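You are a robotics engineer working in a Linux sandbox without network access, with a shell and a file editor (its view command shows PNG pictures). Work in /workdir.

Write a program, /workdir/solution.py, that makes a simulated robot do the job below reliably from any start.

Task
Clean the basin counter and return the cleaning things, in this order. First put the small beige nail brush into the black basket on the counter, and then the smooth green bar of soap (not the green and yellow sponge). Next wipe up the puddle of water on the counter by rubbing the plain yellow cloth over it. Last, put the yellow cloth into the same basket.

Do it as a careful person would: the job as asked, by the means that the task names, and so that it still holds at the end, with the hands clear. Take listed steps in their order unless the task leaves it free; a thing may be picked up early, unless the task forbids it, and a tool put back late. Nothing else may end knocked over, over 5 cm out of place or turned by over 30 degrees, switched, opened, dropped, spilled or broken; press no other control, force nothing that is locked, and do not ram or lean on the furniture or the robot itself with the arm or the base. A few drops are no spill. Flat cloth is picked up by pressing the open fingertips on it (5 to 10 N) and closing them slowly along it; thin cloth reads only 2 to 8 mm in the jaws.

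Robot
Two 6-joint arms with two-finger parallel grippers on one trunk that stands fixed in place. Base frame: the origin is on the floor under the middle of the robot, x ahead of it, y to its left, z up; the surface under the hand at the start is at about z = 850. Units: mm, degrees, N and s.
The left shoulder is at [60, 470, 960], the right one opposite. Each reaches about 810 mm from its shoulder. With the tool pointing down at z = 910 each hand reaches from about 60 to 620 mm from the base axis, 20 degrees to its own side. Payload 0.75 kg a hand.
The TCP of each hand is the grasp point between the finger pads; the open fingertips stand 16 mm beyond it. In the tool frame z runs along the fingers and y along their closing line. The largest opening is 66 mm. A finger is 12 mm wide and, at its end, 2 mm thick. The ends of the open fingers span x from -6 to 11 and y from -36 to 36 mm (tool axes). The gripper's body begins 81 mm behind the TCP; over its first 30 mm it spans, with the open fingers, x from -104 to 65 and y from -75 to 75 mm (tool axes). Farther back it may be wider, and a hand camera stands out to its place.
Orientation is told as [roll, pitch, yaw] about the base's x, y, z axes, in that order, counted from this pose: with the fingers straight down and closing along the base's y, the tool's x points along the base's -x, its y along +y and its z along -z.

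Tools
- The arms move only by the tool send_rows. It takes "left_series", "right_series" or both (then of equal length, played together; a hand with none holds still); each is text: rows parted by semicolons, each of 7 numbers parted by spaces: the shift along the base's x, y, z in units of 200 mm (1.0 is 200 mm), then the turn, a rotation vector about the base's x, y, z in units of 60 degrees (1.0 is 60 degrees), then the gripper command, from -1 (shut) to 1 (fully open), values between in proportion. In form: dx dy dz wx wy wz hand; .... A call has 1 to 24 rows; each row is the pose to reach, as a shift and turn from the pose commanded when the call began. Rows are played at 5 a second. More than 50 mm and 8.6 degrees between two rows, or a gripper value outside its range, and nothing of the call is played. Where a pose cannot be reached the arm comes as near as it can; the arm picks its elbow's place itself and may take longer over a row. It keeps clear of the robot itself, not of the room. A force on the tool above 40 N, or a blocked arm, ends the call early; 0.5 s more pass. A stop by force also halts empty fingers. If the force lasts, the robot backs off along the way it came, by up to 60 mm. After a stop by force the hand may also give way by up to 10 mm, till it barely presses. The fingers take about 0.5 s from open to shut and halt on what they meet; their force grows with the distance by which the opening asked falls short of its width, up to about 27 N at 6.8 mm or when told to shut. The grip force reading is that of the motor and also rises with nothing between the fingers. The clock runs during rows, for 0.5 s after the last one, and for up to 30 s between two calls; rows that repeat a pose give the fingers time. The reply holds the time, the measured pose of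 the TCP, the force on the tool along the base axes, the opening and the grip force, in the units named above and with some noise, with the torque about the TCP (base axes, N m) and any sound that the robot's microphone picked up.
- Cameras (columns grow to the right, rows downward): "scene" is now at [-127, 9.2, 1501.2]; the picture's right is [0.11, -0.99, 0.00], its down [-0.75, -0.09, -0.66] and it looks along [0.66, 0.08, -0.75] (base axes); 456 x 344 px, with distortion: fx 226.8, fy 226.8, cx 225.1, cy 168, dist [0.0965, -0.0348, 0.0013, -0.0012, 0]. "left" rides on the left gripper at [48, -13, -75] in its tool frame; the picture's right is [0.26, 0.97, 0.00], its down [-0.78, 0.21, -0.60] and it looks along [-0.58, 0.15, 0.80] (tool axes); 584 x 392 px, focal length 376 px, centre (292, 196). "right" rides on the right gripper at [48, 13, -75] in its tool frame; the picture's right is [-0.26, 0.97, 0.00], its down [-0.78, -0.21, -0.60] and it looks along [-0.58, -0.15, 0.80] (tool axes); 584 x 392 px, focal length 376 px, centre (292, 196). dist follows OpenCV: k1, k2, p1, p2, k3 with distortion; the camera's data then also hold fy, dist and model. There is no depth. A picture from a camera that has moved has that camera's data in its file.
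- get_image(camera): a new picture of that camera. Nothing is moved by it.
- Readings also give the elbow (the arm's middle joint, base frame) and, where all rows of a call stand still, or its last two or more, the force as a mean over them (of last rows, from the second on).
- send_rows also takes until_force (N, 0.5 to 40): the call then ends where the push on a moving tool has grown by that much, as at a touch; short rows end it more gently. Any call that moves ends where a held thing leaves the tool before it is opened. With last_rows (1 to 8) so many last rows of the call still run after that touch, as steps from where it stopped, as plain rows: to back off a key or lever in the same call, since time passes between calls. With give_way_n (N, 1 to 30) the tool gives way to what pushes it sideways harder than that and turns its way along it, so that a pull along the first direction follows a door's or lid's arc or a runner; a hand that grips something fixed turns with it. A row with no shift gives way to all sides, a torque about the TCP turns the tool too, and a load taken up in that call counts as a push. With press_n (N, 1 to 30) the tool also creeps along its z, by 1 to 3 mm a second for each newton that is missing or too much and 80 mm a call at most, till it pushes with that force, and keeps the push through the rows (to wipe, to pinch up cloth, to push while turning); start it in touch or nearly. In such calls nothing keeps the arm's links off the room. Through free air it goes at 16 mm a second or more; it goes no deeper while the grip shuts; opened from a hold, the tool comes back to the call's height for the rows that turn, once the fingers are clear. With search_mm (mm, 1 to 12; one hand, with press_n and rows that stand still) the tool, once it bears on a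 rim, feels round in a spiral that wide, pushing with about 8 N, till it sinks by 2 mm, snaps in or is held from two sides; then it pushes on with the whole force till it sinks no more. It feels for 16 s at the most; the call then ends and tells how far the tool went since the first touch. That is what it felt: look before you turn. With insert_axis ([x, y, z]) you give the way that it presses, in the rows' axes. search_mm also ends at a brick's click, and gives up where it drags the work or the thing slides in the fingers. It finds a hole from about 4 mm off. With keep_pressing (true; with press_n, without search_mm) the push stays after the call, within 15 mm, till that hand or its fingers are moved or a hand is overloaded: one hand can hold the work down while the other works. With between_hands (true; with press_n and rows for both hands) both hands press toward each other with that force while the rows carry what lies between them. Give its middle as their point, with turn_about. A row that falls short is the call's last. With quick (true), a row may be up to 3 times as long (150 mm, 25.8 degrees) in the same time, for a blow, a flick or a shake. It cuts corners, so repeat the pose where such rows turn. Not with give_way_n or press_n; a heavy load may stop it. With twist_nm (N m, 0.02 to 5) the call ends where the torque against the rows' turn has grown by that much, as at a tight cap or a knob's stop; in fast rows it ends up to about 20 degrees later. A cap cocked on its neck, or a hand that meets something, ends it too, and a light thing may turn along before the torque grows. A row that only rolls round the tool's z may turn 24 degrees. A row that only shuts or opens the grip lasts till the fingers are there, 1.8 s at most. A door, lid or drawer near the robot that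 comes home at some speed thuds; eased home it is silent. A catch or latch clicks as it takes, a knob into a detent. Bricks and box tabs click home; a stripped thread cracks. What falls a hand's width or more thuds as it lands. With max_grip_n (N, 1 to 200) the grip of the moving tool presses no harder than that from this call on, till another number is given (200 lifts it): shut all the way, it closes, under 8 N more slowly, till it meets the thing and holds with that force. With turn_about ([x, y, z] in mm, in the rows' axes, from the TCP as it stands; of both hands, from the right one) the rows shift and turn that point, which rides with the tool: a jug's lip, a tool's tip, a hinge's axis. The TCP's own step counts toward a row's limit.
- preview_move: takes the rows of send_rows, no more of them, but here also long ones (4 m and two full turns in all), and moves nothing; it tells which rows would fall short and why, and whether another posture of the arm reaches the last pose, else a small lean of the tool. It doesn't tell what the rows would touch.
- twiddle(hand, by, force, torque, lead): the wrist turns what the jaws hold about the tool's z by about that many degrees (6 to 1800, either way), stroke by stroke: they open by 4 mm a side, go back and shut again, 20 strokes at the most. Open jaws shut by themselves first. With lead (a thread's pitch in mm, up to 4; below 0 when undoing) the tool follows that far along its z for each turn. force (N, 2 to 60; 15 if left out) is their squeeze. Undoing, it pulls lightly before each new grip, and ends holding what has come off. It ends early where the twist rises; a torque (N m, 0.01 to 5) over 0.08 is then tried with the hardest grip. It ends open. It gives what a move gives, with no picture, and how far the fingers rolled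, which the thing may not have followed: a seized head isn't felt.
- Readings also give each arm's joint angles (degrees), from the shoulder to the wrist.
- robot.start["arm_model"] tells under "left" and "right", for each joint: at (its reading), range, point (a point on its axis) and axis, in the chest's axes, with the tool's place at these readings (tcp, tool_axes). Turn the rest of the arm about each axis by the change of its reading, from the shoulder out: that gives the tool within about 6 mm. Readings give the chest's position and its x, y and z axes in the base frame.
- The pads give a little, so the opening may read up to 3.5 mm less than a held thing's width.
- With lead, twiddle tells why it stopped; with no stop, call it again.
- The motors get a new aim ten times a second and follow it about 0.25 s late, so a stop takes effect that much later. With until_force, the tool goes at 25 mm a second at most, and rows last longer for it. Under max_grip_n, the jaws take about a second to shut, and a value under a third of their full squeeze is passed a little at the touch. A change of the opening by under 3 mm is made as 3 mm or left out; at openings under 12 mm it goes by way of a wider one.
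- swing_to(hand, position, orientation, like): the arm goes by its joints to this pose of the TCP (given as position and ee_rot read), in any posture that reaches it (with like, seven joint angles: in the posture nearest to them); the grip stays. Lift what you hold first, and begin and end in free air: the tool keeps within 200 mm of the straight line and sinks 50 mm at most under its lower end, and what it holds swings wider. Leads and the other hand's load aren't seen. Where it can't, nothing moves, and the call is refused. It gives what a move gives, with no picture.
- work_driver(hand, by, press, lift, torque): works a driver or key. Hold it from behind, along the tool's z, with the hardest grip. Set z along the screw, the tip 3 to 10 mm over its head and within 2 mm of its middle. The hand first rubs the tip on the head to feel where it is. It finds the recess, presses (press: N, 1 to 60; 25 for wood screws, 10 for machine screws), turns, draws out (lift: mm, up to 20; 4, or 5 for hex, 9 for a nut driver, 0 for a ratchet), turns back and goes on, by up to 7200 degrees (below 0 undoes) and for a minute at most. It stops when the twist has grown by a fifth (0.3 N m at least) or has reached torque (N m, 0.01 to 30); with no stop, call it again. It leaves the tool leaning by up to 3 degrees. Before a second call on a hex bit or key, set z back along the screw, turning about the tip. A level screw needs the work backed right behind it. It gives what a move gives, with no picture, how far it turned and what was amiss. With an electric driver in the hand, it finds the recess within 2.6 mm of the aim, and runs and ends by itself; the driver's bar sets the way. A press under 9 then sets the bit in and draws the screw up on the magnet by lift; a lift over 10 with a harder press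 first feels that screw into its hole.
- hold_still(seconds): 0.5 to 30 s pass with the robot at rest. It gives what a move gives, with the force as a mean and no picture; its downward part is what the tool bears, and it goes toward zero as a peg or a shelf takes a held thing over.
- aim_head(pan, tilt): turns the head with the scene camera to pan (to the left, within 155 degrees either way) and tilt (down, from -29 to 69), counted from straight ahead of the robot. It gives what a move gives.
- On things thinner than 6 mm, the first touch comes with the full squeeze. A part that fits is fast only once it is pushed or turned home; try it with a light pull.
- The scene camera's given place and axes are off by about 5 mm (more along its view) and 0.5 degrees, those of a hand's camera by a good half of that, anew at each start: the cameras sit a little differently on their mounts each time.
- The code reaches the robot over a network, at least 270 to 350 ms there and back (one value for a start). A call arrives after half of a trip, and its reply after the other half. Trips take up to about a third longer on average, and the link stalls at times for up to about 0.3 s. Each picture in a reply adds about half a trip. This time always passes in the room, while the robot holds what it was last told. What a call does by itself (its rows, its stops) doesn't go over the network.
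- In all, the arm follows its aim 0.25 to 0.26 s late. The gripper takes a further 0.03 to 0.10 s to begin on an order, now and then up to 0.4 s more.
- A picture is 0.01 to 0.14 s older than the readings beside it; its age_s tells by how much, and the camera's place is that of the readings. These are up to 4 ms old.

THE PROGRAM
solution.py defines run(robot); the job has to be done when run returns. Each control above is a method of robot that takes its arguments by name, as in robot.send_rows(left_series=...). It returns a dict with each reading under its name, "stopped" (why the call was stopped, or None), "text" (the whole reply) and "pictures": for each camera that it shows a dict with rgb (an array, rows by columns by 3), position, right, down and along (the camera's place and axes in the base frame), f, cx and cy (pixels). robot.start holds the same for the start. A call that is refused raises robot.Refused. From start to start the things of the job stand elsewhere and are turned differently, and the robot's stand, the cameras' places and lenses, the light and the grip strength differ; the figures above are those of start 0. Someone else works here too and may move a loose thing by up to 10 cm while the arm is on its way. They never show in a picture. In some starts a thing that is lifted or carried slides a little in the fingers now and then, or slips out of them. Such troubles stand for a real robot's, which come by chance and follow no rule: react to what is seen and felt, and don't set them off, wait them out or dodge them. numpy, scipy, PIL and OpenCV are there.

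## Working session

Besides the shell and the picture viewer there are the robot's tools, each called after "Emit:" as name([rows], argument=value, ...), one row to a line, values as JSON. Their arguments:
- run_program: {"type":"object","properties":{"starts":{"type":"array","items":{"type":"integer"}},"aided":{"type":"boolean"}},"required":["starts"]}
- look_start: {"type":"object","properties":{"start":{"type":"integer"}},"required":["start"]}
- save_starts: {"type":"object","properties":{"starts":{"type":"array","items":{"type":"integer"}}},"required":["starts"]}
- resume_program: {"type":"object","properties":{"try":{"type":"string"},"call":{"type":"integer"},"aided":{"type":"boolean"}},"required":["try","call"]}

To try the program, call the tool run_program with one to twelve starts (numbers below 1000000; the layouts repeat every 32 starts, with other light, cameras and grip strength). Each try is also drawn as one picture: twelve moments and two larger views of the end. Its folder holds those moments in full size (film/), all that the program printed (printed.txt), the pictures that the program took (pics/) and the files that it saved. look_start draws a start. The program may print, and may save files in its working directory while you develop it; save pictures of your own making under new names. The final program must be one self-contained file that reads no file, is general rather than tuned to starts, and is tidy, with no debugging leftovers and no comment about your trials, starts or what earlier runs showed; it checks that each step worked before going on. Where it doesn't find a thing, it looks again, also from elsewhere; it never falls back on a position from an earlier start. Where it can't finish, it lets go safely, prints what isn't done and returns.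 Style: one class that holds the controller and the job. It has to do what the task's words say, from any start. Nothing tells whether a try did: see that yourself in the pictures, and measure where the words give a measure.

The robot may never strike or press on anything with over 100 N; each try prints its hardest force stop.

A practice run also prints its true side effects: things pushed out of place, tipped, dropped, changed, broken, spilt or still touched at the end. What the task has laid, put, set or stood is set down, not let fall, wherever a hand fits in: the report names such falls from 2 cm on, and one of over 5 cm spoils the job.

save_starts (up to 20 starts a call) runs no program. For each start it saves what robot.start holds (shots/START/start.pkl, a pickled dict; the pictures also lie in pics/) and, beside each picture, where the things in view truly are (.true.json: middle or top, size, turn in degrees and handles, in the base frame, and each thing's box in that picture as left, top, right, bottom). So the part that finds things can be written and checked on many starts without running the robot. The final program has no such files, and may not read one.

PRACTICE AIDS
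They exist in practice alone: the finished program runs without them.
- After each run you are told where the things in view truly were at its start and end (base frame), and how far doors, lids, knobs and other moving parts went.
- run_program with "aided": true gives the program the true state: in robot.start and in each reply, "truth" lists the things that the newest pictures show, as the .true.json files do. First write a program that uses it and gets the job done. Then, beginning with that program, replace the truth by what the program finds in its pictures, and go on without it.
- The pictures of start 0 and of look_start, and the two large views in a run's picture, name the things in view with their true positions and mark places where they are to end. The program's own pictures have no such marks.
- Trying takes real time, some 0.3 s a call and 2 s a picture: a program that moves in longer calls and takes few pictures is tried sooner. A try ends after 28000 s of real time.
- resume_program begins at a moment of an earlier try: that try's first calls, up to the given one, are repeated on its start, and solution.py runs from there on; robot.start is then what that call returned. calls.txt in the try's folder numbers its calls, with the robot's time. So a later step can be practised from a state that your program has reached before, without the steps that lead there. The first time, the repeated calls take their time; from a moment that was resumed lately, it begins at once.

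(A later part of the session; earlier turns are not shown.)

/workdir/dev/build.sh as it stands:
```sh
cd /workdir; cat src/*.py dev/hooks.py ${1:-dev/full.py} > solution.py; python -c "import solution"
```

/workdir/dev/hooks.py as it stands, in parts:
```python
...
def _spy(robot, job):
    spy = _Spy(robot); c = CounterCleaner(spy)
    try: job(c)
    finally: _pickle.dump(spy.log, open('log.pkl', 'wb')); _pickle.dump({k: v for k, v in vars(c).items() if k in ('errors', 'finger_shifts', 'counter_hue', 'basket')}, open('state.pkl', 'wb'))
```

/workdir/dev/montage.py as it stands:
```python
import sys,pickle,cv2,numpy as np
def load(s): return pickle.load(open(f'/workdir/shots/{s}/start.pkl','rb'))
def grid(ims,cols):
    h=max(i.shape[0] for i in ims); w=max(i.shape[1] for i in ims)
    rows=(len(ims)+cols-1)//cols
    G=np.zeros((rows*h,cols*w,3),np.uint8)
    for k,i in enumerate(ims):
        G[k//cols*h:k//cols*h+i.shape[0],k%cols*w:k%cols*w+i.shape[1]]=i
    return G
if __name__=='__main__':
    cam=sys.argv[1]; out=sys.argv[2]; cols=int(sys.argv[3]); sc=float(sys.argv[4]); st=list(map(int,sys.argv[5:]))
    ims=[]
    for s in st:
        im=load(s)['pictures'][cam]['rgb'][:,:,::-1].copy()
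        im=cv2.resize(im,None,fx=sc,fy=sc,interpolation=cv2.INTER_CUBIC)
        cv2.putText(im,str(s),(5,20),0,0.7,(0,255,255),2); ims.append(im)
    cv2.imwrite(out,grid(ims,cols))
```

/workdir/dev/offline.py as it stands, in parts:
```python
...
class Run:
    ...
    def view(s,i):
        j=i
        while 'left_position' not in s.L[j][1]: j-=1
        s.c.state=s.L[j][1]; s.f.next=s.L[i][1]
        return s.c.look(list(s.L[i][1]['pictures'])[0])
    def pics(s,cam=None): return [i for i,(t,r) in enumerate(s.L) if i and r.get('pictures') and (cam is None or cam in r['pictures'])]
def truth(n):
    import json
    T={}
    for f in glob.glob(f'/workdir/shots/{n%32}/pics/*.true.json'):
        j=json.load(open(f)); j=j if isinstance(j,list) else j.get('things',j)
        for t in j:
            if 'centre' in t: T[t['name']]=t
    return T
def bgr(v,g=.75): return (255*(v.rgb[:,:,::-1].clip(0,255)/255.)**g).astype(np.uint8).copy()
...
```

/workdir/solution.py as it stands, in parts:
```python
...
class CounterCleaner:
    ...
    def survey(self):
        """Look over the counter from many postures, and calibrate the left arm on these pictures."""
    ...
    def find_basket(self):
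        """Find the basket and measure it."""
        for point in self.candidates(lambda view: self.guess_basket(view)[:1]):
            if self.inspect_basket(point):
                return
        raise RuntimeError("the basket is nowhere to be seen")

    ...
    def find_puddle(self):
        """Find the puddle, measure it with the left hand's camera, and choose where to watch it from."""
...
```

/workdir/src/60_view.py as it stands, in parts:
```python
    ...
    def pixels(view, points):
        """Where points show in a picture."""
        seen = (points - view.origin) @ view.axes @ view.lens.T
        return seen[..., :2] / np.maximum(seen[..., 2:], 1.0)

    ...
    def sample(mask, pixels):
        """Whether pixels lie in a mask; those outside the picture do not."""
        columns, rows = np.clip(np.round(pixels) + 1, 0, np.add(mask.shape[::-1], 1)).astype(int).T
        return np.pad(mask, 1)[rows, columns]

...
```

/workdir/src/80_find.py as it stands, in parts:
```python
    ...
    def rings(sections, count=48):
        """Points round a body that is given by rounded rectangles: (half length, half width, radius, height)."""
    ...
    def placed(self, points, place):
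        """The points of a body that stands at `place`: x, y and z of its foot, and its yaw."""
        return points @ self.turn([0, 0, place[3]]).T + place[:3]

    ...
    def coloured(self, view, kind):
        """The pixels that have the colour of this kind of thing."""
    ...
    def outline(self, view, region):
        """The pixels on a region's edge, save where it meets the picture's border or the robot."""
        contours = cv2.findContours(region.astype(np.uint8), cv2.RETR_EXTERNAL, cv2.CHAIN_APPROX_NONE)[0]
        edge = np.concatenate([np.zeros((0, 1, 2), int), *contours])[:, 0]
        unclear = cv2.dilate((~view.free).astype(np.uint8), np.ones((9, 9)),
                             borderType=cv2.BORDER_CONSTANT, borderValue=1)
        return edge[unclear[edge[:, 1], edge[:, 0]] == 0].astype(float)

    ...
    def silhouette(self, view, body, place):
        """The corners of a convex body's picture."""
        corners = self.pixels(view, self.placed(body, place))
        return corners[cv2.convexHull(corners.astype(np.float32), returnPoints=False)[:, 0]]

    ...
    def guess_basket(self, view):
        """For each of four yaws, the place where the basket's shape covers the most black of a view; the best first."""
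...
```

View /tmp/m4.png

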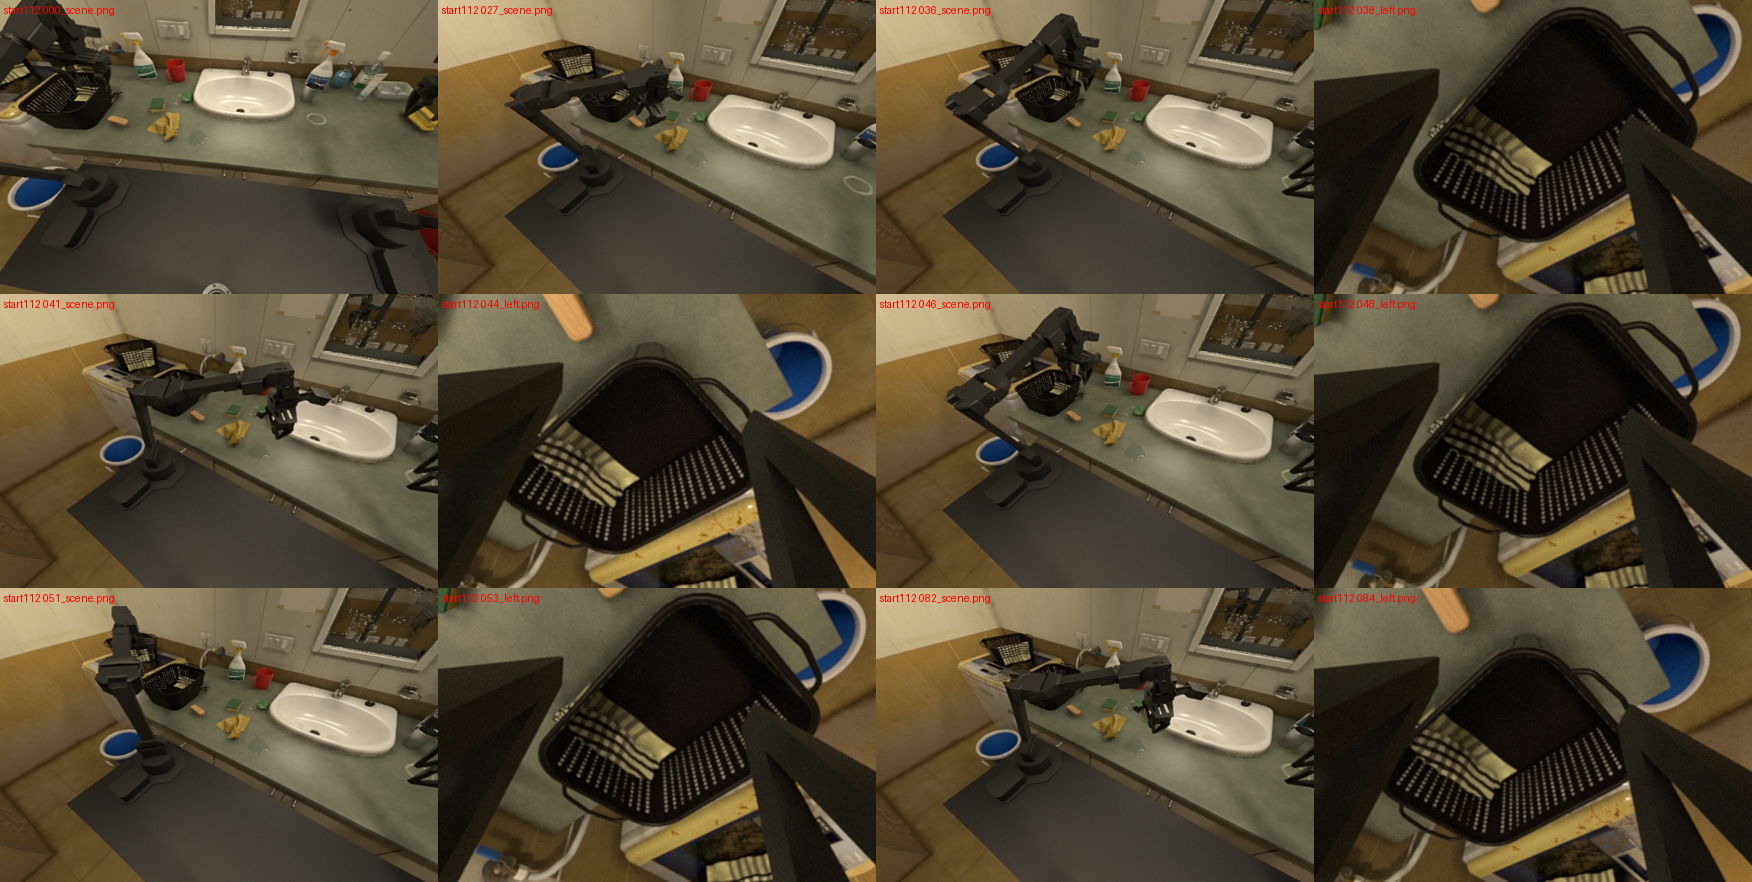

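```bash
cd /workdir; cat dev/offline.py; cat dev/hooks.py; cat dev/full.py; cat dev/edit.py; sed -n 1,110p src/88_act.py
```

```text
import pickle,sys,glob,importlib.util,numpy as np,cv2,os
from types import SimpleNamespace as NS
sys.path.insert(0,'/workdir/dev')
from montage import grid
src=''.join(open(f).read() for f in sorted(glob.glob('/workdir/src/*.py')))
M={}; exec(compile(src,'src','exec'),M); CC=M['CounterCleaner']
CC.note=lambda s,*a: print('   #',*a) if getattr(s,'verbose',0) else None
class Fake:
    class Refused(Exception): pass
    def get_image(s,camera): return s.next
class Run:
    def __init__(s,d):
        s.d=d; s.L=pickle.load(open(d+'/log.pkl','rb')); f=Fake(); f.start=s.L[0][1]; s.f=f; s.c=CC(f)
        st=pickle.load(open(d+'/state.pkl','rb'))
        for k in ('errors','finger_shifts','counter_hue'): setattr(s.c,k,st[k])
        s.st=st
        s.n=int(d.split('start')[-1])
        s.T=truth(s.n)
    def view(s,i):
        j=i
        while 'left_position' not in s.L[j][1]: j-=1
        s.c.state=s.L[j][1]; s.f.next=s.L[i][1]
        return s.c.look(list(s.L[i][1]['pictures'])[0])
    def pics(s,cam=None): return [i for i,(t,r) in enumerate(s.L) if i and r.get('pictures') and (cam is None or cam in r['pictures'])]
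def truth(n):
    import json
    T={}
    for f in glob.glob(f'/workdir/shots/{n%32}/pics/*.true.json'):
        j=json.load(open(f)); j=j if isinstance(j,list) else j.get('things',j)
        for t in j:
            if 'centre' in t: T[t['name']]=t
    return T
def bgr(v,g=.75): return (255*(v.rgb[:,:,::-1].clip(0,255)/255.)**g).astype(np.uint8).copy()
def runs(*pats): return [Run(d) for p in pats for d in sorted(glob.glob('/workdir/runs/'+p),key=lambda d:int(d.split('start')[-1]))]


import pickle as _pickle
class _Spy:
    def __init__(s, robot):
        s._r = robot; s.start = robot.start; s.Refused = robot.Refused; s.log = [('start', robot.start)]; s.out = open('moves.txt', 'w'); s.notes = []
    def __getattr__(s, name):
        def call(**kw):
            import sys
            f = sys._getframe(1); names = []
            while f and len(names) < 7:
                names.append(f.f_code.co_name); f = f.f_back
            tag = '<'.join([n for n in names if n not in ('play', 'move', 'look', 'run', '<module>', '<listcomp>', '<lambda>')][:2])
            l = getattr(s._r, name)(**kw); l['kw'] = kw; s.log.append((tag, l)); h = 'right' if 'right_series' in kw else 'left'
            if 'left_position' in l:
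                print(len(s.log) - 1, tag, h[0], l['clock'], l[h + '_position'], l[h + '_ee_rot'], 'F', l[h + '_wrist_force'], 'w', l[h + '_gripper_width'], l[h + '_finger_force'], 'q3', l[h + '_joint angles'][3], {k: v for k, v in kw.items() if 'series' not in k} or '', (l['stopped'] or '')[:90],
                      [x for x in l['text'].split('\n') if not x.startswith(('left_', 'right_', 'chest', 'head', 'clock')) and 'allow a turn' not in x] or '', file=s.out, flush=True)
            return l
        return call
def _note(self, *a):
    print('   #', len(self.robot.log) - 1, *a, file=self.robot.out, flush=True)
CounterCleaner.note = _note
def _spy(robot, job):
    spy = _Spy(robot); c = CounterCleaner(spy)
    try: job(c)
    finally: _pickle.dump(spy.log, open('log.pkl', 'wb')); _pickle.dump({k: v for k, v in vars(c).items() if k in ('errors', 'finger_shifts', 'counter_hue', 'basket')}, open('state.pkl', 'wb'))
def run(robot): _spy(robot,lambda c: c.run())
import glob
def sub(old,new):
    hits=[f for f in sorted(glob.glob('/workdir/src/*.py')) if old in open(f).read()]
    assert len(hits)==1 and open(hits[0]).read().count(old)==1,(hits,old)
    s=open(hits[0]).read(); open(hits[0],'w').write(s.replace(old,new))
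def method(name,new):
    import re
    for f in sorted(glob.glob('/workdir/src/*.py')):
        s=open(f).read()
        m=re.search(r'((?:    @\w+\n)?    def '+name+r'\(.*?\n)(?=\n    (?:@|def |# ---)|\n*\Z)',s,re.S)
        if m:
            open(f,'w').write(s[:m.start()]+new.lstrip('\n')+s[m.end():]); return
    raise SystemExit('no '+name)

    # ------------------------------------------------------------------ looking for things

    def look_at(self, target, distance=330.0, heading=None, pitch=-5.0, roll=0.0):
        """Bring the left hand's camera over a point and take a picture."""
        heading = self.bearing(target) if heading is None else heading
        self.go(*self.vantage(np.r_[target[:2], self.TOP], heading, distance, pitch, roll))
        return self.look("left")

    def survey(self):
        """Look over the counter from many postures, and calibrate the left arm on these pictures."""
        self.state = self.robot.aim_head(pan=35, tilt=48)
        views = []
        for sideways, nearer in ((0, 0), (-90, 20), (-180, 20)):
            for x, y, distance, *lean in self.SURVEY:
                views.append(self.look_at((x, y + sideways), distance - nearer, *lean))
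            if self.calibrate(views[-2 * len(self.SURVEY):]):
                return
        raise RuntimeError("the arm could not calibrate itself on the counter")

    def candidates(self, rough_places):
        """Points worth a close look: those that the head camera suggests, then others all over the counter."""
        for aside in (None, *self.LOOKOUTS):
            if aside:
                self.go(aside, self.attitude(self.bearing(aside), 10))
            yield from rough_places(self.look("scene"))[:2]
        if self.basket is not None:
            yield self.basket
        yield from map(np.array, self.SEARCH)

    def find(self, kind, *hints):
        """Find the brush, the soap or the cloth, and return a picture of the left hand that shows it well."""
        for point in chain(hints, self.candidates(lambda view: [middle for middle, _ in self.sightings(view, kind)])):
            for _ in range(3):
                view = self.look_at(point)
                seen = self.sightings(view, kind)
                if not seen:
                    break
                point, aimed = seen[0][0], point
                if np.linalg.norm(point[:2] - aimed[:2]) < 40:
                    return view
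        raise RuntimeError(f"the {kind} is nowhere to be seen")

    def find_basket(self):
        """Find the basket and measure it."""
        for point in self.candidates(lambda view: self.guess_basket(view)[:1]):
            if self.inspect_basket(point):
                return
        raise RuntimeError("the basket is nowhere to be seen")

    def inspect_basket(self, guess):
        """Measure the basket and note what covers its floor; return the picture, or None without a basket."""
        for _ in range(3):
            self.go(*self.vantage(np.r_[guess[:2], self.TOP + 50], self.bearing(guess), 420))
            view = self.look("left")
            place = self.measure_basket(view)
            if place is None:
                return None
            guess, aimed = place, guess
            if np.linalg.norm(place[:2] - aimed[:2]) < 70:
                break
        self.basket, self.basket_picture = place, self.look("scene")
        floor = self.placed(np.array(list(product(range(-126, 127, 9), range(-90, 91, 9), [18]))), place)
        covered = cv2.blur((view.free & ~self.coloured(view, "basket")).astype(np.float32), (7, 7))
        spots = self.pixels(view, floor).astype(np.float32)[None]
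        self.occupied = floor[cv2.remap(covered, spots, None, cv2.INTER_LINEAR)[0] > 0.6]
        return view

    def basket_moved(self):
        """Whether the basket's outline has changed in the head camera's view since it was measured."""
        views = self.basket_picture, self.look("scene")
        near = self.covered(views[0], self.rings(self.SHAPES["basket"]), self.basket)
        things = np.any([self.coloured(view, kind) for view in views for kind in self.AREAS], axis=0)
        unclear = self.morph(things | ~views[0].free | ~views[1].free, cv2.MORPH_DILATE, 7)
        changed = (self.morph(near, cv2.MORPH_DILATE, 25) & ~unclear & (np.abs(views[0].light - views[1].light) > 0.6)
                   & (self.coloured(views[0], "basket") != self.coloured(views[1], "basket")))
        self.note("basket change", self.morph(changed, cv2.MORPH_OPEN, 3).sum(), near.sum())
        return self.morph(changed, cv2.MORPH_OPEN, 3).sum() > 0.045 * near.sum()

    def find_puddle(self):
        """Find the puddle, measure it with the left hand's camera, and choose where to watch it from."""
        def rough_places(view):
            puddle = self.puddle(view)
            return [] if puddle is None else [puddle.mean(axis=0)]
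        for point in self.candidates(rough_places):
            for _ in range(3):
                self.wet = self.puddle(self.look_at(point, 300))
                if self.wet is None:
                    break
                point, aimed = self.wet.mean(axis=0), point
                if np.linalg.norm(point[:2] - aimed[:2]) < 30:
                    self.set_watch(point)
                    return
        raise RuntimeError("the puddle is nowhere to be seen")

    # ------------------------------------------------------------------ picking and placing

    def holding(self, kind):
        low, high = self.WIDTHS[kind]
        return self.jaws["left"] == -1 and low < self.width() < high

    def clutter(self, view, kind):
        """Points of the other things that a view shows, at a height at which they would be in the fingers' way."""
        others = np.any([self.coloured(view, other) for other in self.AREAS], axis=0)
        others &= ~self.morph(self.sightings(view, kind)[0][1], cv2.MORPH_DILATE, 7)
        return self.on_plane(view, np.argwhere(others[::6, ::6])[:, ::-1] * 6, self.TOP + 18)

    def catches_cloth(self, view, grasp):
        """Whether a fingertip of this grasp would come down on the cloth."""
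        for _, mask in self.sightings(view, "cloth")[:1]:
```

```bash
cd /workdir; cat runs/032_start112/pics/038_left.json | head -c 900; echo; ls runs/032_start112; ls shots | tr '\n' ' '; sed -n 110,244p src/88_act.py
```

```text
{"position": [339.1, 584.9, 1271.1], "right": [-0.7021, 0.7054, -0.0973], "down": [0.5391, 0.6159, 0.5746], "along": [0.4652, 0.3509, -0.8127], "f": 376.0, "cx": 292.0, "cy": 196.0, "age_s": 0.038}
calls.txt
film
film.png
pics
printed.txt
solution.py
0 1 10 11 12 13 14 15 16 17 18 19 2 20 21 22 23 24 25 26 27 28 29 3 30 31 32 33 34 35 36 37 38 39 4 5 6 7 8 9         for _, mask in self.sightings(view, "cloth")[:1]:
            cloth = self.on_plane(view, np.argwhere(mask[::3, ::3])[:, ::-1] * 3, self.TOP + 12)
            gap = self.gaps(grasp.tcp[None], grasp.axes[None], cloth, self.PAD, np.array([grasp.opening]))[0]
            self.note("cloth gap", round(gap, 1))
            return gap < 1.5
        return False

    def straddle(self, kind):
        """Bring the open fingers down on both sides of the brush or the soap; return the grasp.

        First the thing is nudged to where it can be grasped, and the cloth is moved out of the fingers'
        way. Just above the thing it is measured once more. Where that disagrees, it was moved or
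        lies otherwise than thought, and it is measured anew from both pictures.
        """
        views, doubts, cloth_moves = [self.find(kind)], 0, 0
        for _ in range(8):
            thing = self.measure(kind, *views)
            if thing is None:
                raise RuntimeError(f"the {kind} is not where it was seen")
            clutter, close = self.clutter(views[0], kind), []
            grasp = self.plan_grasp(thing, clutter)
            if grasp is None:
                self.nudge(*self.plan_nudge(thing, clutter))
            elif cloth_moves < 2 and self.catches_cloth(views[0], grasp):
                self.shift_cloth(self.clutter(views[0], "cloth"))
                cloth_moves += 1
            else:
                self.come_in(grasp.tcp - 50 * grasp.axes[:, 2], grasp.axes, self.CARRY)
                close = [self.look("left")]
                place = self.measure_again(thing, *close, max(0.75 - 0.25 * doubts, 0.3))
                if self.same_place(thing.place, place, 8 + 2 * doubts):
                    break
                doubts += 1
                self.back_out(self.CARRY)
            views = [self.find(kind, thing.place), *close]
        else:
            raise RuntimeError(f"the {kind} does not come to lie where it can be grasped")
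        grasp.tcp = grasp.tcp + np.r_[place[:2] - thing.place[:2], 0]
        self.set_jaws(grasp.opening)
        if self.ease(grasp.tcp - 2 * grasp.on_ground * grasp.axes[:, 2], grasp.axes) > 10:
            self.blocked.append((grasp.tcp, grasp.axes))
            raise RuntimeError(f"the fingers met something beside the {kind}")
        return grasp

    def nudge(self, tcp, axes, push):
        """Bring the shut fingertips down to this pose, and push with them along the counter."""
        self.set_jaws(0)
        if self.come_in(tcp, axes, self.CARRY) < 12:
            self.go(tcp + push, axes, step=6)
        self.back_out(self.CARRY)
        self.set_jaws(self.OPENING)
        self.find_basket()

    def shift_cloth(self, others):
        """Pick up the cloth and lay it down nearby, well away from these points, the puddle and the basket."""
        self.pinch_cloth()
        tcp, axes = self.picked_at
        shifts = np.array(list(product(range(-60, 61, 15), range(-60, 61, 15), [0])))
        room = KDTree(np.r_[others, self.wet, self.basket_points()][:, :2]).query((tcp + shifts)[:, :2])[0]
        self.picked_at = tcp + shifts[np.argmax(room - 0.1 * np.linalg.norm(shifts, axis=1))], axes
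        self.note("shift cloth", tcp.round(), self.picked_at[0].round(), room.max().round())
        self.let_go()

    def pick(self, kind):
        """Pick up the brush or the soap and lift it; return the grasp."""
        grasp = self.straddle(kind)
        self.picked_at = grasp.tcp + [0, 0, 2], grasp.axes
        if grasp.on_ground:
            self.press_and_shut(3, 8)
        else:
            self.set_jaws(0, rows=5)
        if not self.holding(kind):
            self.set_jaws(grasp.opening)
            raise RuntimeError(f"the fingers missed the {kind}")
        self.back_out(self.CARRY)
        return grasp

    def pinch_cloth(self):
        """Press the open fingertips on the middle of the cloth, pinch it and lift it."""
        for _ in range(4):
            tcp, axes = self.plan_pinch(self.find("cloth"))
            self.come_in(tcp - 70 * axes[:, 2], axes, self.CARRY)
            close = self.look("left")
            column, row = self.pixels(close, tcp - [0, 0, 10]).round().astype(int)
            self.note("cloth under", self.coloured(close, "cloth")[max(row - 50, 0):row + 60, column - 70:column + 70].mean())
            if self.coloured(close, "cloth")[max(row - 50, 0):row + 60, column - 70:column + 70].mean() > 0.6:
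                break
            self.back_out(self.CARRY)
        else:
            raise RuntimeError("the cloth does not keep its place")
        self.ease(tcp, axes)
        self.picked_at = tcp + [0, 0, 15], axes
        self.press_and_shut(6, 14)
        self.back_out(self.CARRY)
        if not self.cloth_in_hand():
            self.blocked.append((tcp, axes))
            raise RuntimeError("the fingers missed the cloth")

    def cloth_in_hand(self):
        """Whether the jaws hold something and the left camera sees yellow round their tips."""
        view = self.look("left")
        column, row = self.pixels(view, self.pose()[0] + [0, 0, -30]).round().astype(int)
        share = self.coloured(view, "cloth")[:max(row, 0) + 40, column - 100:column + 100].mean()
        self.note("cloth in hand", self.width(), share)
        return self.holding("cloth") and share > 0.1

    def set_in_basket(self, kind, grasp):
        """Carry what the hand holds over the basket, lower it till it rests on the floor, and let go."""
        tcp, axes = self.plan_placing(kind, grasp)
        hover = self.hover_height(kind)
        self.rise(hover)
        self.go(self.backed_off(tcp, axes, hover), axes, step=25, within=5.0)
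        if not self.holding(kind):
            raise RuntimeError(f"the {kind} slipped out")
        if self.basket_moved():
            raise RuntimeError("the basket was moved")
        self.go(tcp - 65 * axes[:, 2], axes, step=15)
        if self.ease(tcp, axes) > 45:
            raise RuntimeError(f"the {kind} met something on its way down")
        self.set_jaws(grasp.opening, rows=5)
        self.back_out(self.CARRY)
        self.set_jaws(self.OPENING)

    def let_go(self):
        """Set what the hand holds back where it was picked up, lift the hand clear and open it."""
        for _ in range(3):
            with suppress(RuntimeError, self.robot.Refused):
                if self.jaws["left"] == -1 and self.width() > self.WIDTHS["cloth"][0]:
                    if np.linalg.norm(self.pose()[0] - self.picked_at[0]) > 30:
                        self.back_out(self.CARRY)
                        self.come_in(*self.picked_at, self.CARRY)
                    self.set_jaws(self.OPENING)
                self.back_out(self.CARRY)
                break
        self.set_jaws(self.OPENING)
```

```bash
cd /workdir; cp solution.py old/solution_final_031.py; cat > dev/e40.py <<'E'
def run(robot):
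    def job(c):
        c.survey(); c.find_puddle()
        try: c.find_basket()
        except RuntimeError as e: print('X', e)
        print(c.basket)
    _spy(robot, job)
E
sh dev/build.sh dev/e40.py; ls runs | wc -l; ls runs/*/log.pkl | wc -l; df -h /workdir | tail -1; nproc
```

```text
139
114
/dev/vda        252G  6.7G   75G   9% /
2
```

Emit:
run_program(starts=[112], aided=true)

```text
start 112: the program ran to its end; ended at 107 s after 59 calls; force stops 0; side effects: none; picture: runs/033_start112/film.png
truly, at the start (base frame, mm): nail brush middle [420.0, 554.0, 867.0], turned -104.0 degrees; bar of soap middle [672.0, 289.0, 865.0], turned -172.0 degrees; yellow duster middle [417.0, 318.0, 865.0], its own corners [[361.0, 311.0, 851.0], [428.0, 320.0, 851.0], [545.0, 297.0, 852.0], [392.0, 418.0, 852.0]], 42% lying open; cleaning basket middle [490.0, 763.0, 923.0], turned -176.0 degrees; sponge middle [580.0, 420.0, 866.0]
truly, at the end (base frame, mm): nail brush middle [420.0, 554.0, 867.0], turned -104.0 degrees; cleaning basket top [490.0, 763.0, 854.0], turned -176.0 degrees; bar of soap middle [672.0, 289.0, 865.0], turned -172.0 degrees; yellow duster middle [417.0, 318.0, 865.0], its own corners [[361.0, 311.0, 851.0], [428.0, 320.0, 851.0], [545.0, 297.0, 852.0], [392.0, 418.0, 852.0]], 42% lying open; cleaning basket middle [490.0, 763.0, 923.0], turned -176.0 degrees
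X the basket is nowhere to be seen
None
```

```bash
cd /workdir; grep '#' runs/033_start112/moves.txt | cut -c1-420; cat > dev/t40.py <<'E'
from offline import *
r=Run('/workdir/runs/033_start112'); c=r.c
ims=[]
idx=[i for i in r.pics('left') if 'inspect' in r.L[i][0]][:3]
tp=np.array([490,763,850,4.])
for i in idx:
    v=r.view(i); im=bgr(v); black=c.coloured(v,'basket')
    edge=c.outline(v,black)
    for e in edge.astype(int): im[e[1],e[0]]=(0,0,255)
    body=c.rings(c.SHAPES['basket'])
    cv2.polylines(im,[c.silhouette(v,body,tp).round().astype(np.int32)],True,(0,255,0),1)
    g=c.guess_basket(v); print(i,np.round(g))
    cv2.polylines(im,[c.silhouette(v,body,g[0]).round().astype(np.int32)],True,(255,255,0),1)
    ims.append(im)
    ims.append(cv2.cvtColor(np.clip(128+v.light*60,0,255).astype(np.uint8),cv2.COLOR_GRAY2BGR))
    logs=np.log(cv2.GaussianBlur(v.rgb,(0,0),.9)+3)
    print('ref',np.exp((logs[...,1]-v.light).mean()), v.counter.mean())
    rim=c.pixels(v,c.placed(c.rings(c.BASKET_LIP,120),tp)).round().astype(int)
    ok=c.sample(v.free,rim); print(np.percentile(v.light[rim[ok,1],rim[ok,0]],[5,25,50,75,95]).round(2))
cv2.imwrite('/tmp/o.png',np.vstack([np.hstack(ims[0::2]),np.hstack(ims[1::2])]))
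E
cd dev; python t40.py
```

```text
   # 21 calibration 399 0.29 [0.01, 0.19, -0.35, -6.63, -0.63, 0.77, 0.0, 0.03, 0.08, 0.01, -0.12, -0.0, -0.08, -0.29, 3.68, 0.13, -0.07, 0.02, 0.98] [-0.1  0.   4.2] [[-4.0, 6.0], [6.0, 9.0]]
   # 31 basket [(181, np.float64(0.78), [442.6, 816.7, 850.0, 95.0]), (180, np.float64(0.78), [442.5, 816.7, 850.0, 95.1]), (161, np.float64(0.74), [442.4, 816.9, 850.0, 95.2]), (127, np.float64(0.68), [477.8, 783.8, 850.0, 5.5]), (127, np.float64(0.68), [477.8, 783.8, 850.0, 185.5]), (127, np.float64(0.68), [477.8, 783.8, 850.0, 5.5]), (104, np.float64(0.59), [482.0, 783.9, 850.0, 5.7]), (104, np.float64(0.59), [482
   # 35 basket [(70, np.float64(0.61), [474.5, 775.0, 850.0, 5.2]), (70, np.float64(0.61), [474.5, 775.0, 850.0, 185.2]), (70, np.float64(0.61), [474.6, 775.0, 850.0, 5.2]), (40, np.float64(0.61), [504.4, 781.1, 850.0, -0.8]), (40, np.float64(0.61), [504.4, 781.1, 850.0, 179.2]), (40, np.float64(0.61), [504.4, 781.1, 850.0, -0.8]), (28, np.float64(0.63), [468.6, 832.8, 850.0, 75.8]), (14, np.float64(0.51), [472.9, 81
   # 39 basket [(176, np.float64(0.78), [442.3, 816.6, 850.0, 95.0]), (167, np.float64(0.8), [443.1, 815.0, 850.0, 94.8]), (166, np.float64(0.76), [442.2, 816.9, 850.0, 95.3]), (107, np.float64(0.59), [481.7, 783.7, 850.0, 5.6]), (107, np.float64(0.59), [481.7, 783.7, 850.0, 185.6]), (107, np.float64(0.59), [481.7, 783.7, 850.0, 5.6]), (101, np.float64(0.58), [481.9, 783.8, 850.0, 5.7]), (101, np.float64(0.58), [481.
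   # 43 basket [(160, np.float64(0.75), [442.4, 816.8, 850.0, 95.1]), (154, np.float64(0.72), [478.6, 783.8, 850.0, 5.5]), (154, np.float64(0.72), [478.6, 783.8, 850.0, 185.5]), (154, np.float64(0.72), [478.6, 783.8, 850.0, 5.5]), (154, np.float64(0.74), [442.6, 816.7, 850.0, 95.0]), (148, np.float64(0.73), [442.3, 817.0, 850.0, 95.3]), (116, np.float64(0.61), [482.0, 783.8, 850.0, 5.6]), (116, np.float64(0.61), [482
   # 45 basket [(5, np.float64(0.67), [492.3, 792.3, 850.0, 45.0]), (1, np.float64(0.5), [467.7, 792.3, 850.0, 135.0]), (0, np.float64(0.0), [430.0, 780.0, 850.0, 0.0]), (0, np.float64(0.0), [412.0, 780.0, 850.0, 0.0]), (0, np.float64(0.0), [448.0, 780.0, 850.0, 0.0]), (0, np.float64(0.0), [455.0, 805.0, 850.0, 90.0]), (0, np.float64(0.0), [455.0, 787.0, 850.0, 90.0]), (0, np.float64(0.0), [455.0, 823.0, 850.0, 90.0]
   # 47 basket [(0, np.float64(0.0), [605.0, 855.0, 850.0, 45.0]), (0, np.float64(0.0), [592.3, 842.3, 850.0, 45.0]), (0, np.float64(0.0), [617.7, 867.7, 850.0, 45.0]), (0, np.float64(0.0), [555.0, 855.0, 850.0, 135.0]), (0, np.float64(0.0), [567.7, 842.3, 850.0, 135.0]), (0, np.float64(0.0), [542.3, 867.7, 850.0, 135.0]), (0, np.float64(0.0), [505.0, 805.0, 850.0, 0.0]), (0, np.float64(0.0), [487.0, 805.0, 850.0, 0.
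   # 49 basket [(0, np.float64(0.0), [230.0, 330.0, 850.0, 0.0]), (0, np.float64(0.0), [212.0, 330.0, 850.0, 0.0]), (0, np.float64(0.0), [248.0, 330.0, 850.0, 0.0]), (0, np.float64(0.0), [230.0, 280.0, 850.0, 45.0]), (0, np.float64(0.0), [217.3, 267.3, 850.0, 45.0]), (0, np.float64(0.0), [242.7, 292.7, 850.0, 45.0]), (0, np.float64(0.0), [230.0, 230.0, 850.0, 90.0]), (0, np.float64(0.0), [230.0, 212.0, 850.0, 90.0]),
   # 51 basket [(0, np.float64(0.0), [230.0, 530.0, 850.0, 0.0]), (0, np.float64(0.0), [212.0, 530.0, 850.0, 0.0]), (0, np.float64(0.0), [248.0, 530.0, 850.0, 0.0]), (0, np.float64(0.0), [230.0, 480.0, 850.0, 45.0]), (0, np.float64(0.0), [217.3, 467.3, 850.0, 45.0]), (0, np.float64(0.0), [242.7, 492.7, 850.0, 45.0]), (0, np.float64(0.0), [230.0, 555.0, 850.0, 90.0]), (0, np.float64(0.0), [230.0, 537.0, 850.0, 90.0]),
   # 53 basket [(0, np.float64(0.0), [230.0, 330.0, 850.0, 0.0]), (0, np.float64(0.0), [212.0, 330.0, 850.0, 0.0]), (0, np.float64(0.0), [248.0, 330.0, 850.0, 0.0]), (0, np.float64(0.0), [230.0, 255.0, 850.0, 45.0]), (0, np.float64(0.0), [217.3, 242.3, 850.0, 45.0]), (0, np.float64(0.0), [242.7, 267.7, 850.0, 45.0]), (0, np.float64(0.0), [230.0, 330.0, 850.0, 90.0]), (0, np.float64(0.0), [230.0, 312.0, 850.0, 90.0]),
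   # 55 basket [(39, np.float64(0.87), [505.0, 805.0, 850.0, 45.0]), (28, np.float64(0.71), [505.0, 830.0, 850.0, 135.0]), (23, np.float64(0.59), [437.0, 780.0, 850.0, 0.0]), (15, np.float64(0.82), [517.7, 817.7, 850.0, 45.0]), (13, np.float64(0.6), [455.0, 780.0, 850.0, 0.0]), (12, np.float64(0.71), [505.0, 812.0, 850.0, 90.0]), (7, np.float64(0.53), [473.0, 780.0, 850.0, 0.0]), (7, np.float64(0.72), [492.3, 792.3, 
   # 57 basket [(163, np.float64(0.94), [480.6, 798.8, 850.0, 114.6]), (119, np.float64(0.84), [452.2, 803.0, 850.0, 92.1]), (118, np.float64(0.85), [452.8, 804.8, 850.0, 91.7]), (105, np.float64(0.83), [454.8, 811.9, 850.0, 94.5]), (97, np.float64(0.66), [476.3, 782.3, 850.0, 7.1]), (97, np.float64(0.66), [476.3, 782.3, 850.0, 7.1]), (90, np.float64(0.9), [481.5, 810.9, 850.0, 115.2]), (63, np.float64(0.73), [481.7,
   # 59 basket [(74, np.float64(0.62), [474.5, 774.7, 850.0, 5.3]), (74, np.float64(0.62), [474.5, 774.7, 850.0, 185.3]), (74, np.float64(0.62), [474.5, 774.7, 850.0, 5.3]), (48, np.float64(0.72), [441.5, 841.5, 850.0, 96.3]), (44, np.float64(0.65), [444.7, 821.3, 850.0, 92.8]), (31, np.float64(0.55), [479.9, 781.0, 850.0, 7.0]), (30, np.float64(0.54), [480.0, 781.0, 850.0, 187.0]), (28, np.float64(0.54), [479.6, 781
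31 [[480. 780. 850.   0.]
 [455. 805. 850.  90.]
 [480. 780. 850. 135.]
 [480. 805. 850.  45.]]
ref 98.712746 0.21661832541235673
[-2.23 -1.92 -0.85 -0.15 -0.04]
35 [[480. 780. 850.   0.]
 [480. 780. 850. 135.]
 [480. 830. 850.  45.]
 [455. 830. 850.  90.]]
ref 112.0417 0.22791882163824434
[-2.56 -2.02 -1.47 -0.44 -0.09]
39 [[480. 780. 850.   0.]
 [455. 805. 850.  90.]
 [480. 780. 850. 135.]
 [480. 805. 850.  45.]]
ref 97.39477 0.21915187307799833
[-2.29 -1.89 -0.8  -0.16 -0.05]
```

View /tmp/o.png

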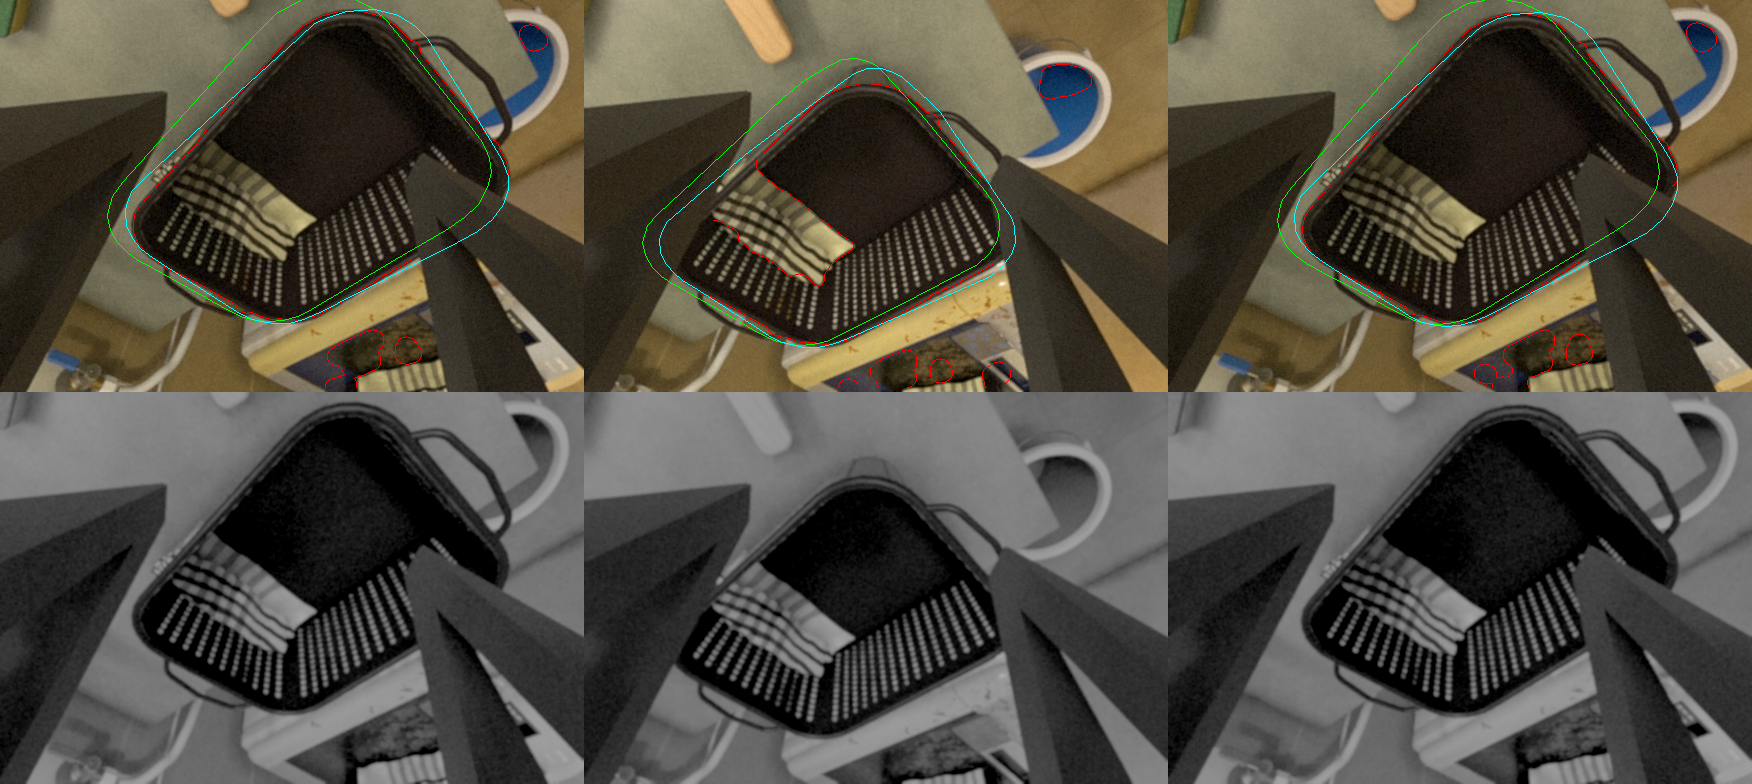

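```bash
cd /workdir/dev; ls -d ../runs/*_start16 ../runs/*_start48 2>/dev/null; cat > t41.py <<'E'
from offline import *
for n in range(32):
    T=truth(n); b=T.get('cleaning basket')
    print(n, b and {k:b[k] for k in b if k in('centre','size','yaw','turn')}, T.get('nail brush',{}).get('size'), T.get('bar of soap',{}).get('size'))
r=Run('/workdir/runs/033_start112')
for t in r.L[31][1].get('truth',[]): print(t)
E
python t41.py | cut -c1-330
```

```text
../runs/005_start16
../runs/009_start16
../runs/013_start16
../runs/016_start16
../runs/024_start48
0 {'centre': [423.0, 671.0, 923.0], 'size': [383.0, 262.0, 146.0], 'yaw': -20.0} [95.0, 36.0, 34.0] [87.0, 57.0, 30.0]
1 {'centre': [418.0, 663.0, 923.0], 'size': [383.0, 262.0, 146.0], 'yaw': 177.0} [95.0, 36.0, 34.0] [87.0, 57.0, 30.0]
2 {'centre': [396.0, 630.0, 923.0], 'size': [383.0, 262.0, 146.0], 'yaw': -168.0} [95.0, 36.0, 34.0] [87.0, 57.0, 30.0]
3 {'centre': [498.0, 652.0, 923.0], 'size': [383.0, 262.0, 146.0], 'yaw': 169.0} [95.0, 36.0, 34.0] [87.0, 57.0, 30.0]
4 {'centre': [485.0, 740.0, 923.0], 'size': [383.0, 262.0, 146.0], 'yaw': -160.0} [95.0, 36.0, 34.0] [87.0, 57.0, 30.0]
5 {'centre': [470.0, 763.0, 923.0], 'size': [383.0, 262.0, 146.0], 'yaw': 177.0} [95.0, 36.0, 34.0] [87.0, 57.0, 30.0]
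6 {'centre': [416.0, 690.0, 923.0], 'size': [383.0, 262.0, 146.0], 'yaw': -167.0} [95.0, 36.0, 34.0] [87.0, 57.0, 30.0]
7 {'centre': [376.0, 717.0, 923.0], 'size': [383.0, 262.0, 146.0], 'yaw': 77.0} [95.0, 36.0, 34.0] [87.0, 57.0, 30.0]
8 {'centre': [445.0, 672.0, 923.0], 'size': [383.0, 262.0, 146.0], 'yaw': 6.0} [95.0, 36.0, 34.0] [87.0, 57.0, 30.0]
9 {'centre': [480.0, 618.0, 923.0], 'size': [383.0, 262.0, 146.0], 'yaw': -7.0} [95.0, 36.0, 34.0] [87.0, 57.0, 30.0]
10 {'centre': [432.0, 657.0, 923.0], 'size': [383.0, 262.0, 146.0], 'yaw': -148.0} [95.0, 36.0, 34.0] [87.0, 57.0, 30.0]
11 {'centre': [349.0, 631.0, 923.0], 'size': [383.0, 262.0, 146.0], 'yaw': -176.0} [95.0, 36.0, 34.0] [87.0, 57.0, 30.0]
12 {'centre': [494.0, 624.0, 923.0], 'size': [383.0, 262.0, 146.0], 'yaw': 176.0} [95.0, 36.0, 34.0] [87.0, 57.0, 30.0]
13 {'centre': [453.0, 596.0, 923.0], 'size': [383.0, 262.0, 146.0], 'yaw': 172.0} [95.0, 36.0, 34.0] [87.0, 57.0, 30.0]
14 {'centre': [465.0, 713.0, 923.0], 'size': [383.0, 262.0, 146.0], 'yaw': 173.0} [95.0, 36.0, 34.0] [87.0, 57.0, 30.0]
15 {'centre': [443.0, 671.0, 923.0], 'size': [383.0, 262.0, 146.0], 'yaw': 89.0} [95.0, 36.0, 34.0] [87.0, 57.0, 30.0]
16 {'centre': [490.0, 763.0, 923.0], 'size': [383.0, 262.0, 146.0], 'yaw': -176.0} [95.0, 36.0, 34.0] [87.0, 57.0, 30.0]
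17 {'centre': [400.0, 619.0, 923.0], 'size': [383.0, 262.0, 146.0], 'yaw': 164.0} [95.0, 36.0, 34.0] [87.0, 57.0, 30.0]
18 {'centre': [412.0, 656.0, 923.0], 'size': [383.0, 262.0, 146.0], 'yaw': -87.0} [95.0, 36.0, 34.0] [87.0, 57.0, 30.0]
19 {'centre': [401.0, 641.0, 923.0], 'size': [383.0, 262.0, 146.0], 'yaw': 162.0} [95.0, 36.0, 34.0] [87.0, 57.0, 30.0]
20 {'centre': [396.0, 659.0, 923.0], 'size': [383.0, 262.0, 146.0], 'yaw': -177.0} [95.0, 36.0, 34.0] [87.0, 57.0, 30.0]
21 {'centre': [492.0, 709.0, 923.0], 'size': [383.0, 262.0, 146.0], 'yaw': -152.0} [95.0, 36.0, 34.0] [87.0, 57.0, 30.0]
22 {'centre': [449.0, 692.0, 923.0], 'size': [383.0, 262.0, 146.0], 'yaw': -21.0} [95.0, 36.0, 34.0] [87.0, 57.0, 30.0]
23 {'centre': [402.0, 659.0, 923.0], 'size': [383.0, 262.0, 146.0], 'yaw': -178.0} [95.0, 36.0, 34.0] [87.0, 57.0, 30.0]
24 {'centre': [439.0, 546.0, 923.0], 'size': [383.0, 262.0, 146.0], 'yaw': -177.0} [95.0, 36.0, 34.0] [87.0, 57.0, 30.0]
25 {'centre': [438.0, 676.0, 923.0], 'size': [383.0, 262.0, 146.0], 'yaw': 88.0} [95.0, 36.0, 34.0] [87.0, 57.0, 30.0]
26 {'centre': [403.0, 665.0, 923.0], 'size': [383.0, 262.0, 146.0], 'yaw': -179.0} [95.0, 36.0, 34.0] [87.0, 57.0, 30.0]
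27 {'centre': [436.0, 662.0, 923.0], 'size': [383.0, 262.0, 146.0], 'yaw': -156.0} [95.0, 36.0, 34.0] [87.0, 57.0, 30.0]
28 {'centre': [426.0, 639.0, 923.0], 'size': [383.0, 262.0, 146.0], 'yaw': 179.0} [95.0, 36.0, 34.0] [87.0, 57.0, 30.0]
29 {'centre': [442.0, 618.0, 923.0], 'size': [383.0, 262.0, 146.0], 'yaw': 0.0} [95.0, 36.0, 34.0] [87.0, 57.0, 30.0]
30 {'centre': [493.0, 641.0, 923.0], 'size': [383.0, 262.0, 146.0], 'yaw': 162.0} [95.0, 36.0, 34.0] [87.0, 57.0, 30.0]
31 {'centre': [449.0, 683.0, 923.0], 'size': [383.0, 262.0, 146.0], 'yaw': -24.0} [95.0, 36.0, 34.0] [87.0, 57.0, 30.0]
{'name': 'nail brush', 'centre': [420.0, 554.0, 867.0], 'size': [95.0, 36.0, 34.0], 'yaw': -104.0, 'tilt': 0, 'foot_top_z': [850.0, 884.0]}
{'name': 'cleaning basket', 'top': [490.0, 763.0, 854.0], 'size': [250.0, 180.0], 'yaw': -176.0}
{'name': 'bar of soap', 'centre': [672.0, 289.0, 865.0], 'size': [87.0, 57.0, 30.0], 'yaw': -172.0, 'tilt': 0, 'foot_top_z': [850.0, 880.0]}
{'name': 'yellow duster', 'centre': [417.0, 318.0, 865.0], 'corners': [[478.0, 388.0, 851.0], [392.0, 418.0, 852.0], [357.0, 267.0, 869.0], [545.0, 297.0, 852.0]], 'top_z': 899.0, 'own_corners': [[361.0, 311.0, 851.0], [428.0, 320.0, 851.0], [545.0, 297.0, 852.0], [392.0, 418.0, 852.0]], 'lies_open': 0.42}
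{'name': 'cleaning basket', 'centre': [490.0, 763.0, 923.0], 'size': [383.0, 262.0, 146.0], 'yaw': -176.0, 'tilt': 0, 'foot_top_z': [850.0, 996.0], 'handles': [[676.0, 775.0, 992.0], [304.0, 751.0, 992.0]]}
{'name': 'sponge', 'centre': [580.0, 420.0, 866.0], 'corners': [[618.0, 459.0, 853.0], [530.0, 440.0, 853.0], [542.0, 381.0, 853.0], [630.0, 400.0, 879.0]], 'top_z': 882.0}
{'name': 'checked cloth', 'centre': [625.0, 758.0, 871.0], 'corners': [[660.0, 871.0, 852.0], [561.0, 864.0, 855.0], [561.0, 657.0, 867.0], [676.0, 659.0, 856.0]], 'top_z': 906.0, 'own_corners': [[561.0, 657.0, 867.0], [561.0, 864.0, 855.0], [599.0, 848.0, 859.0], [586.0, 650.0, 904.0]], 'lies_open': 0.43}
```

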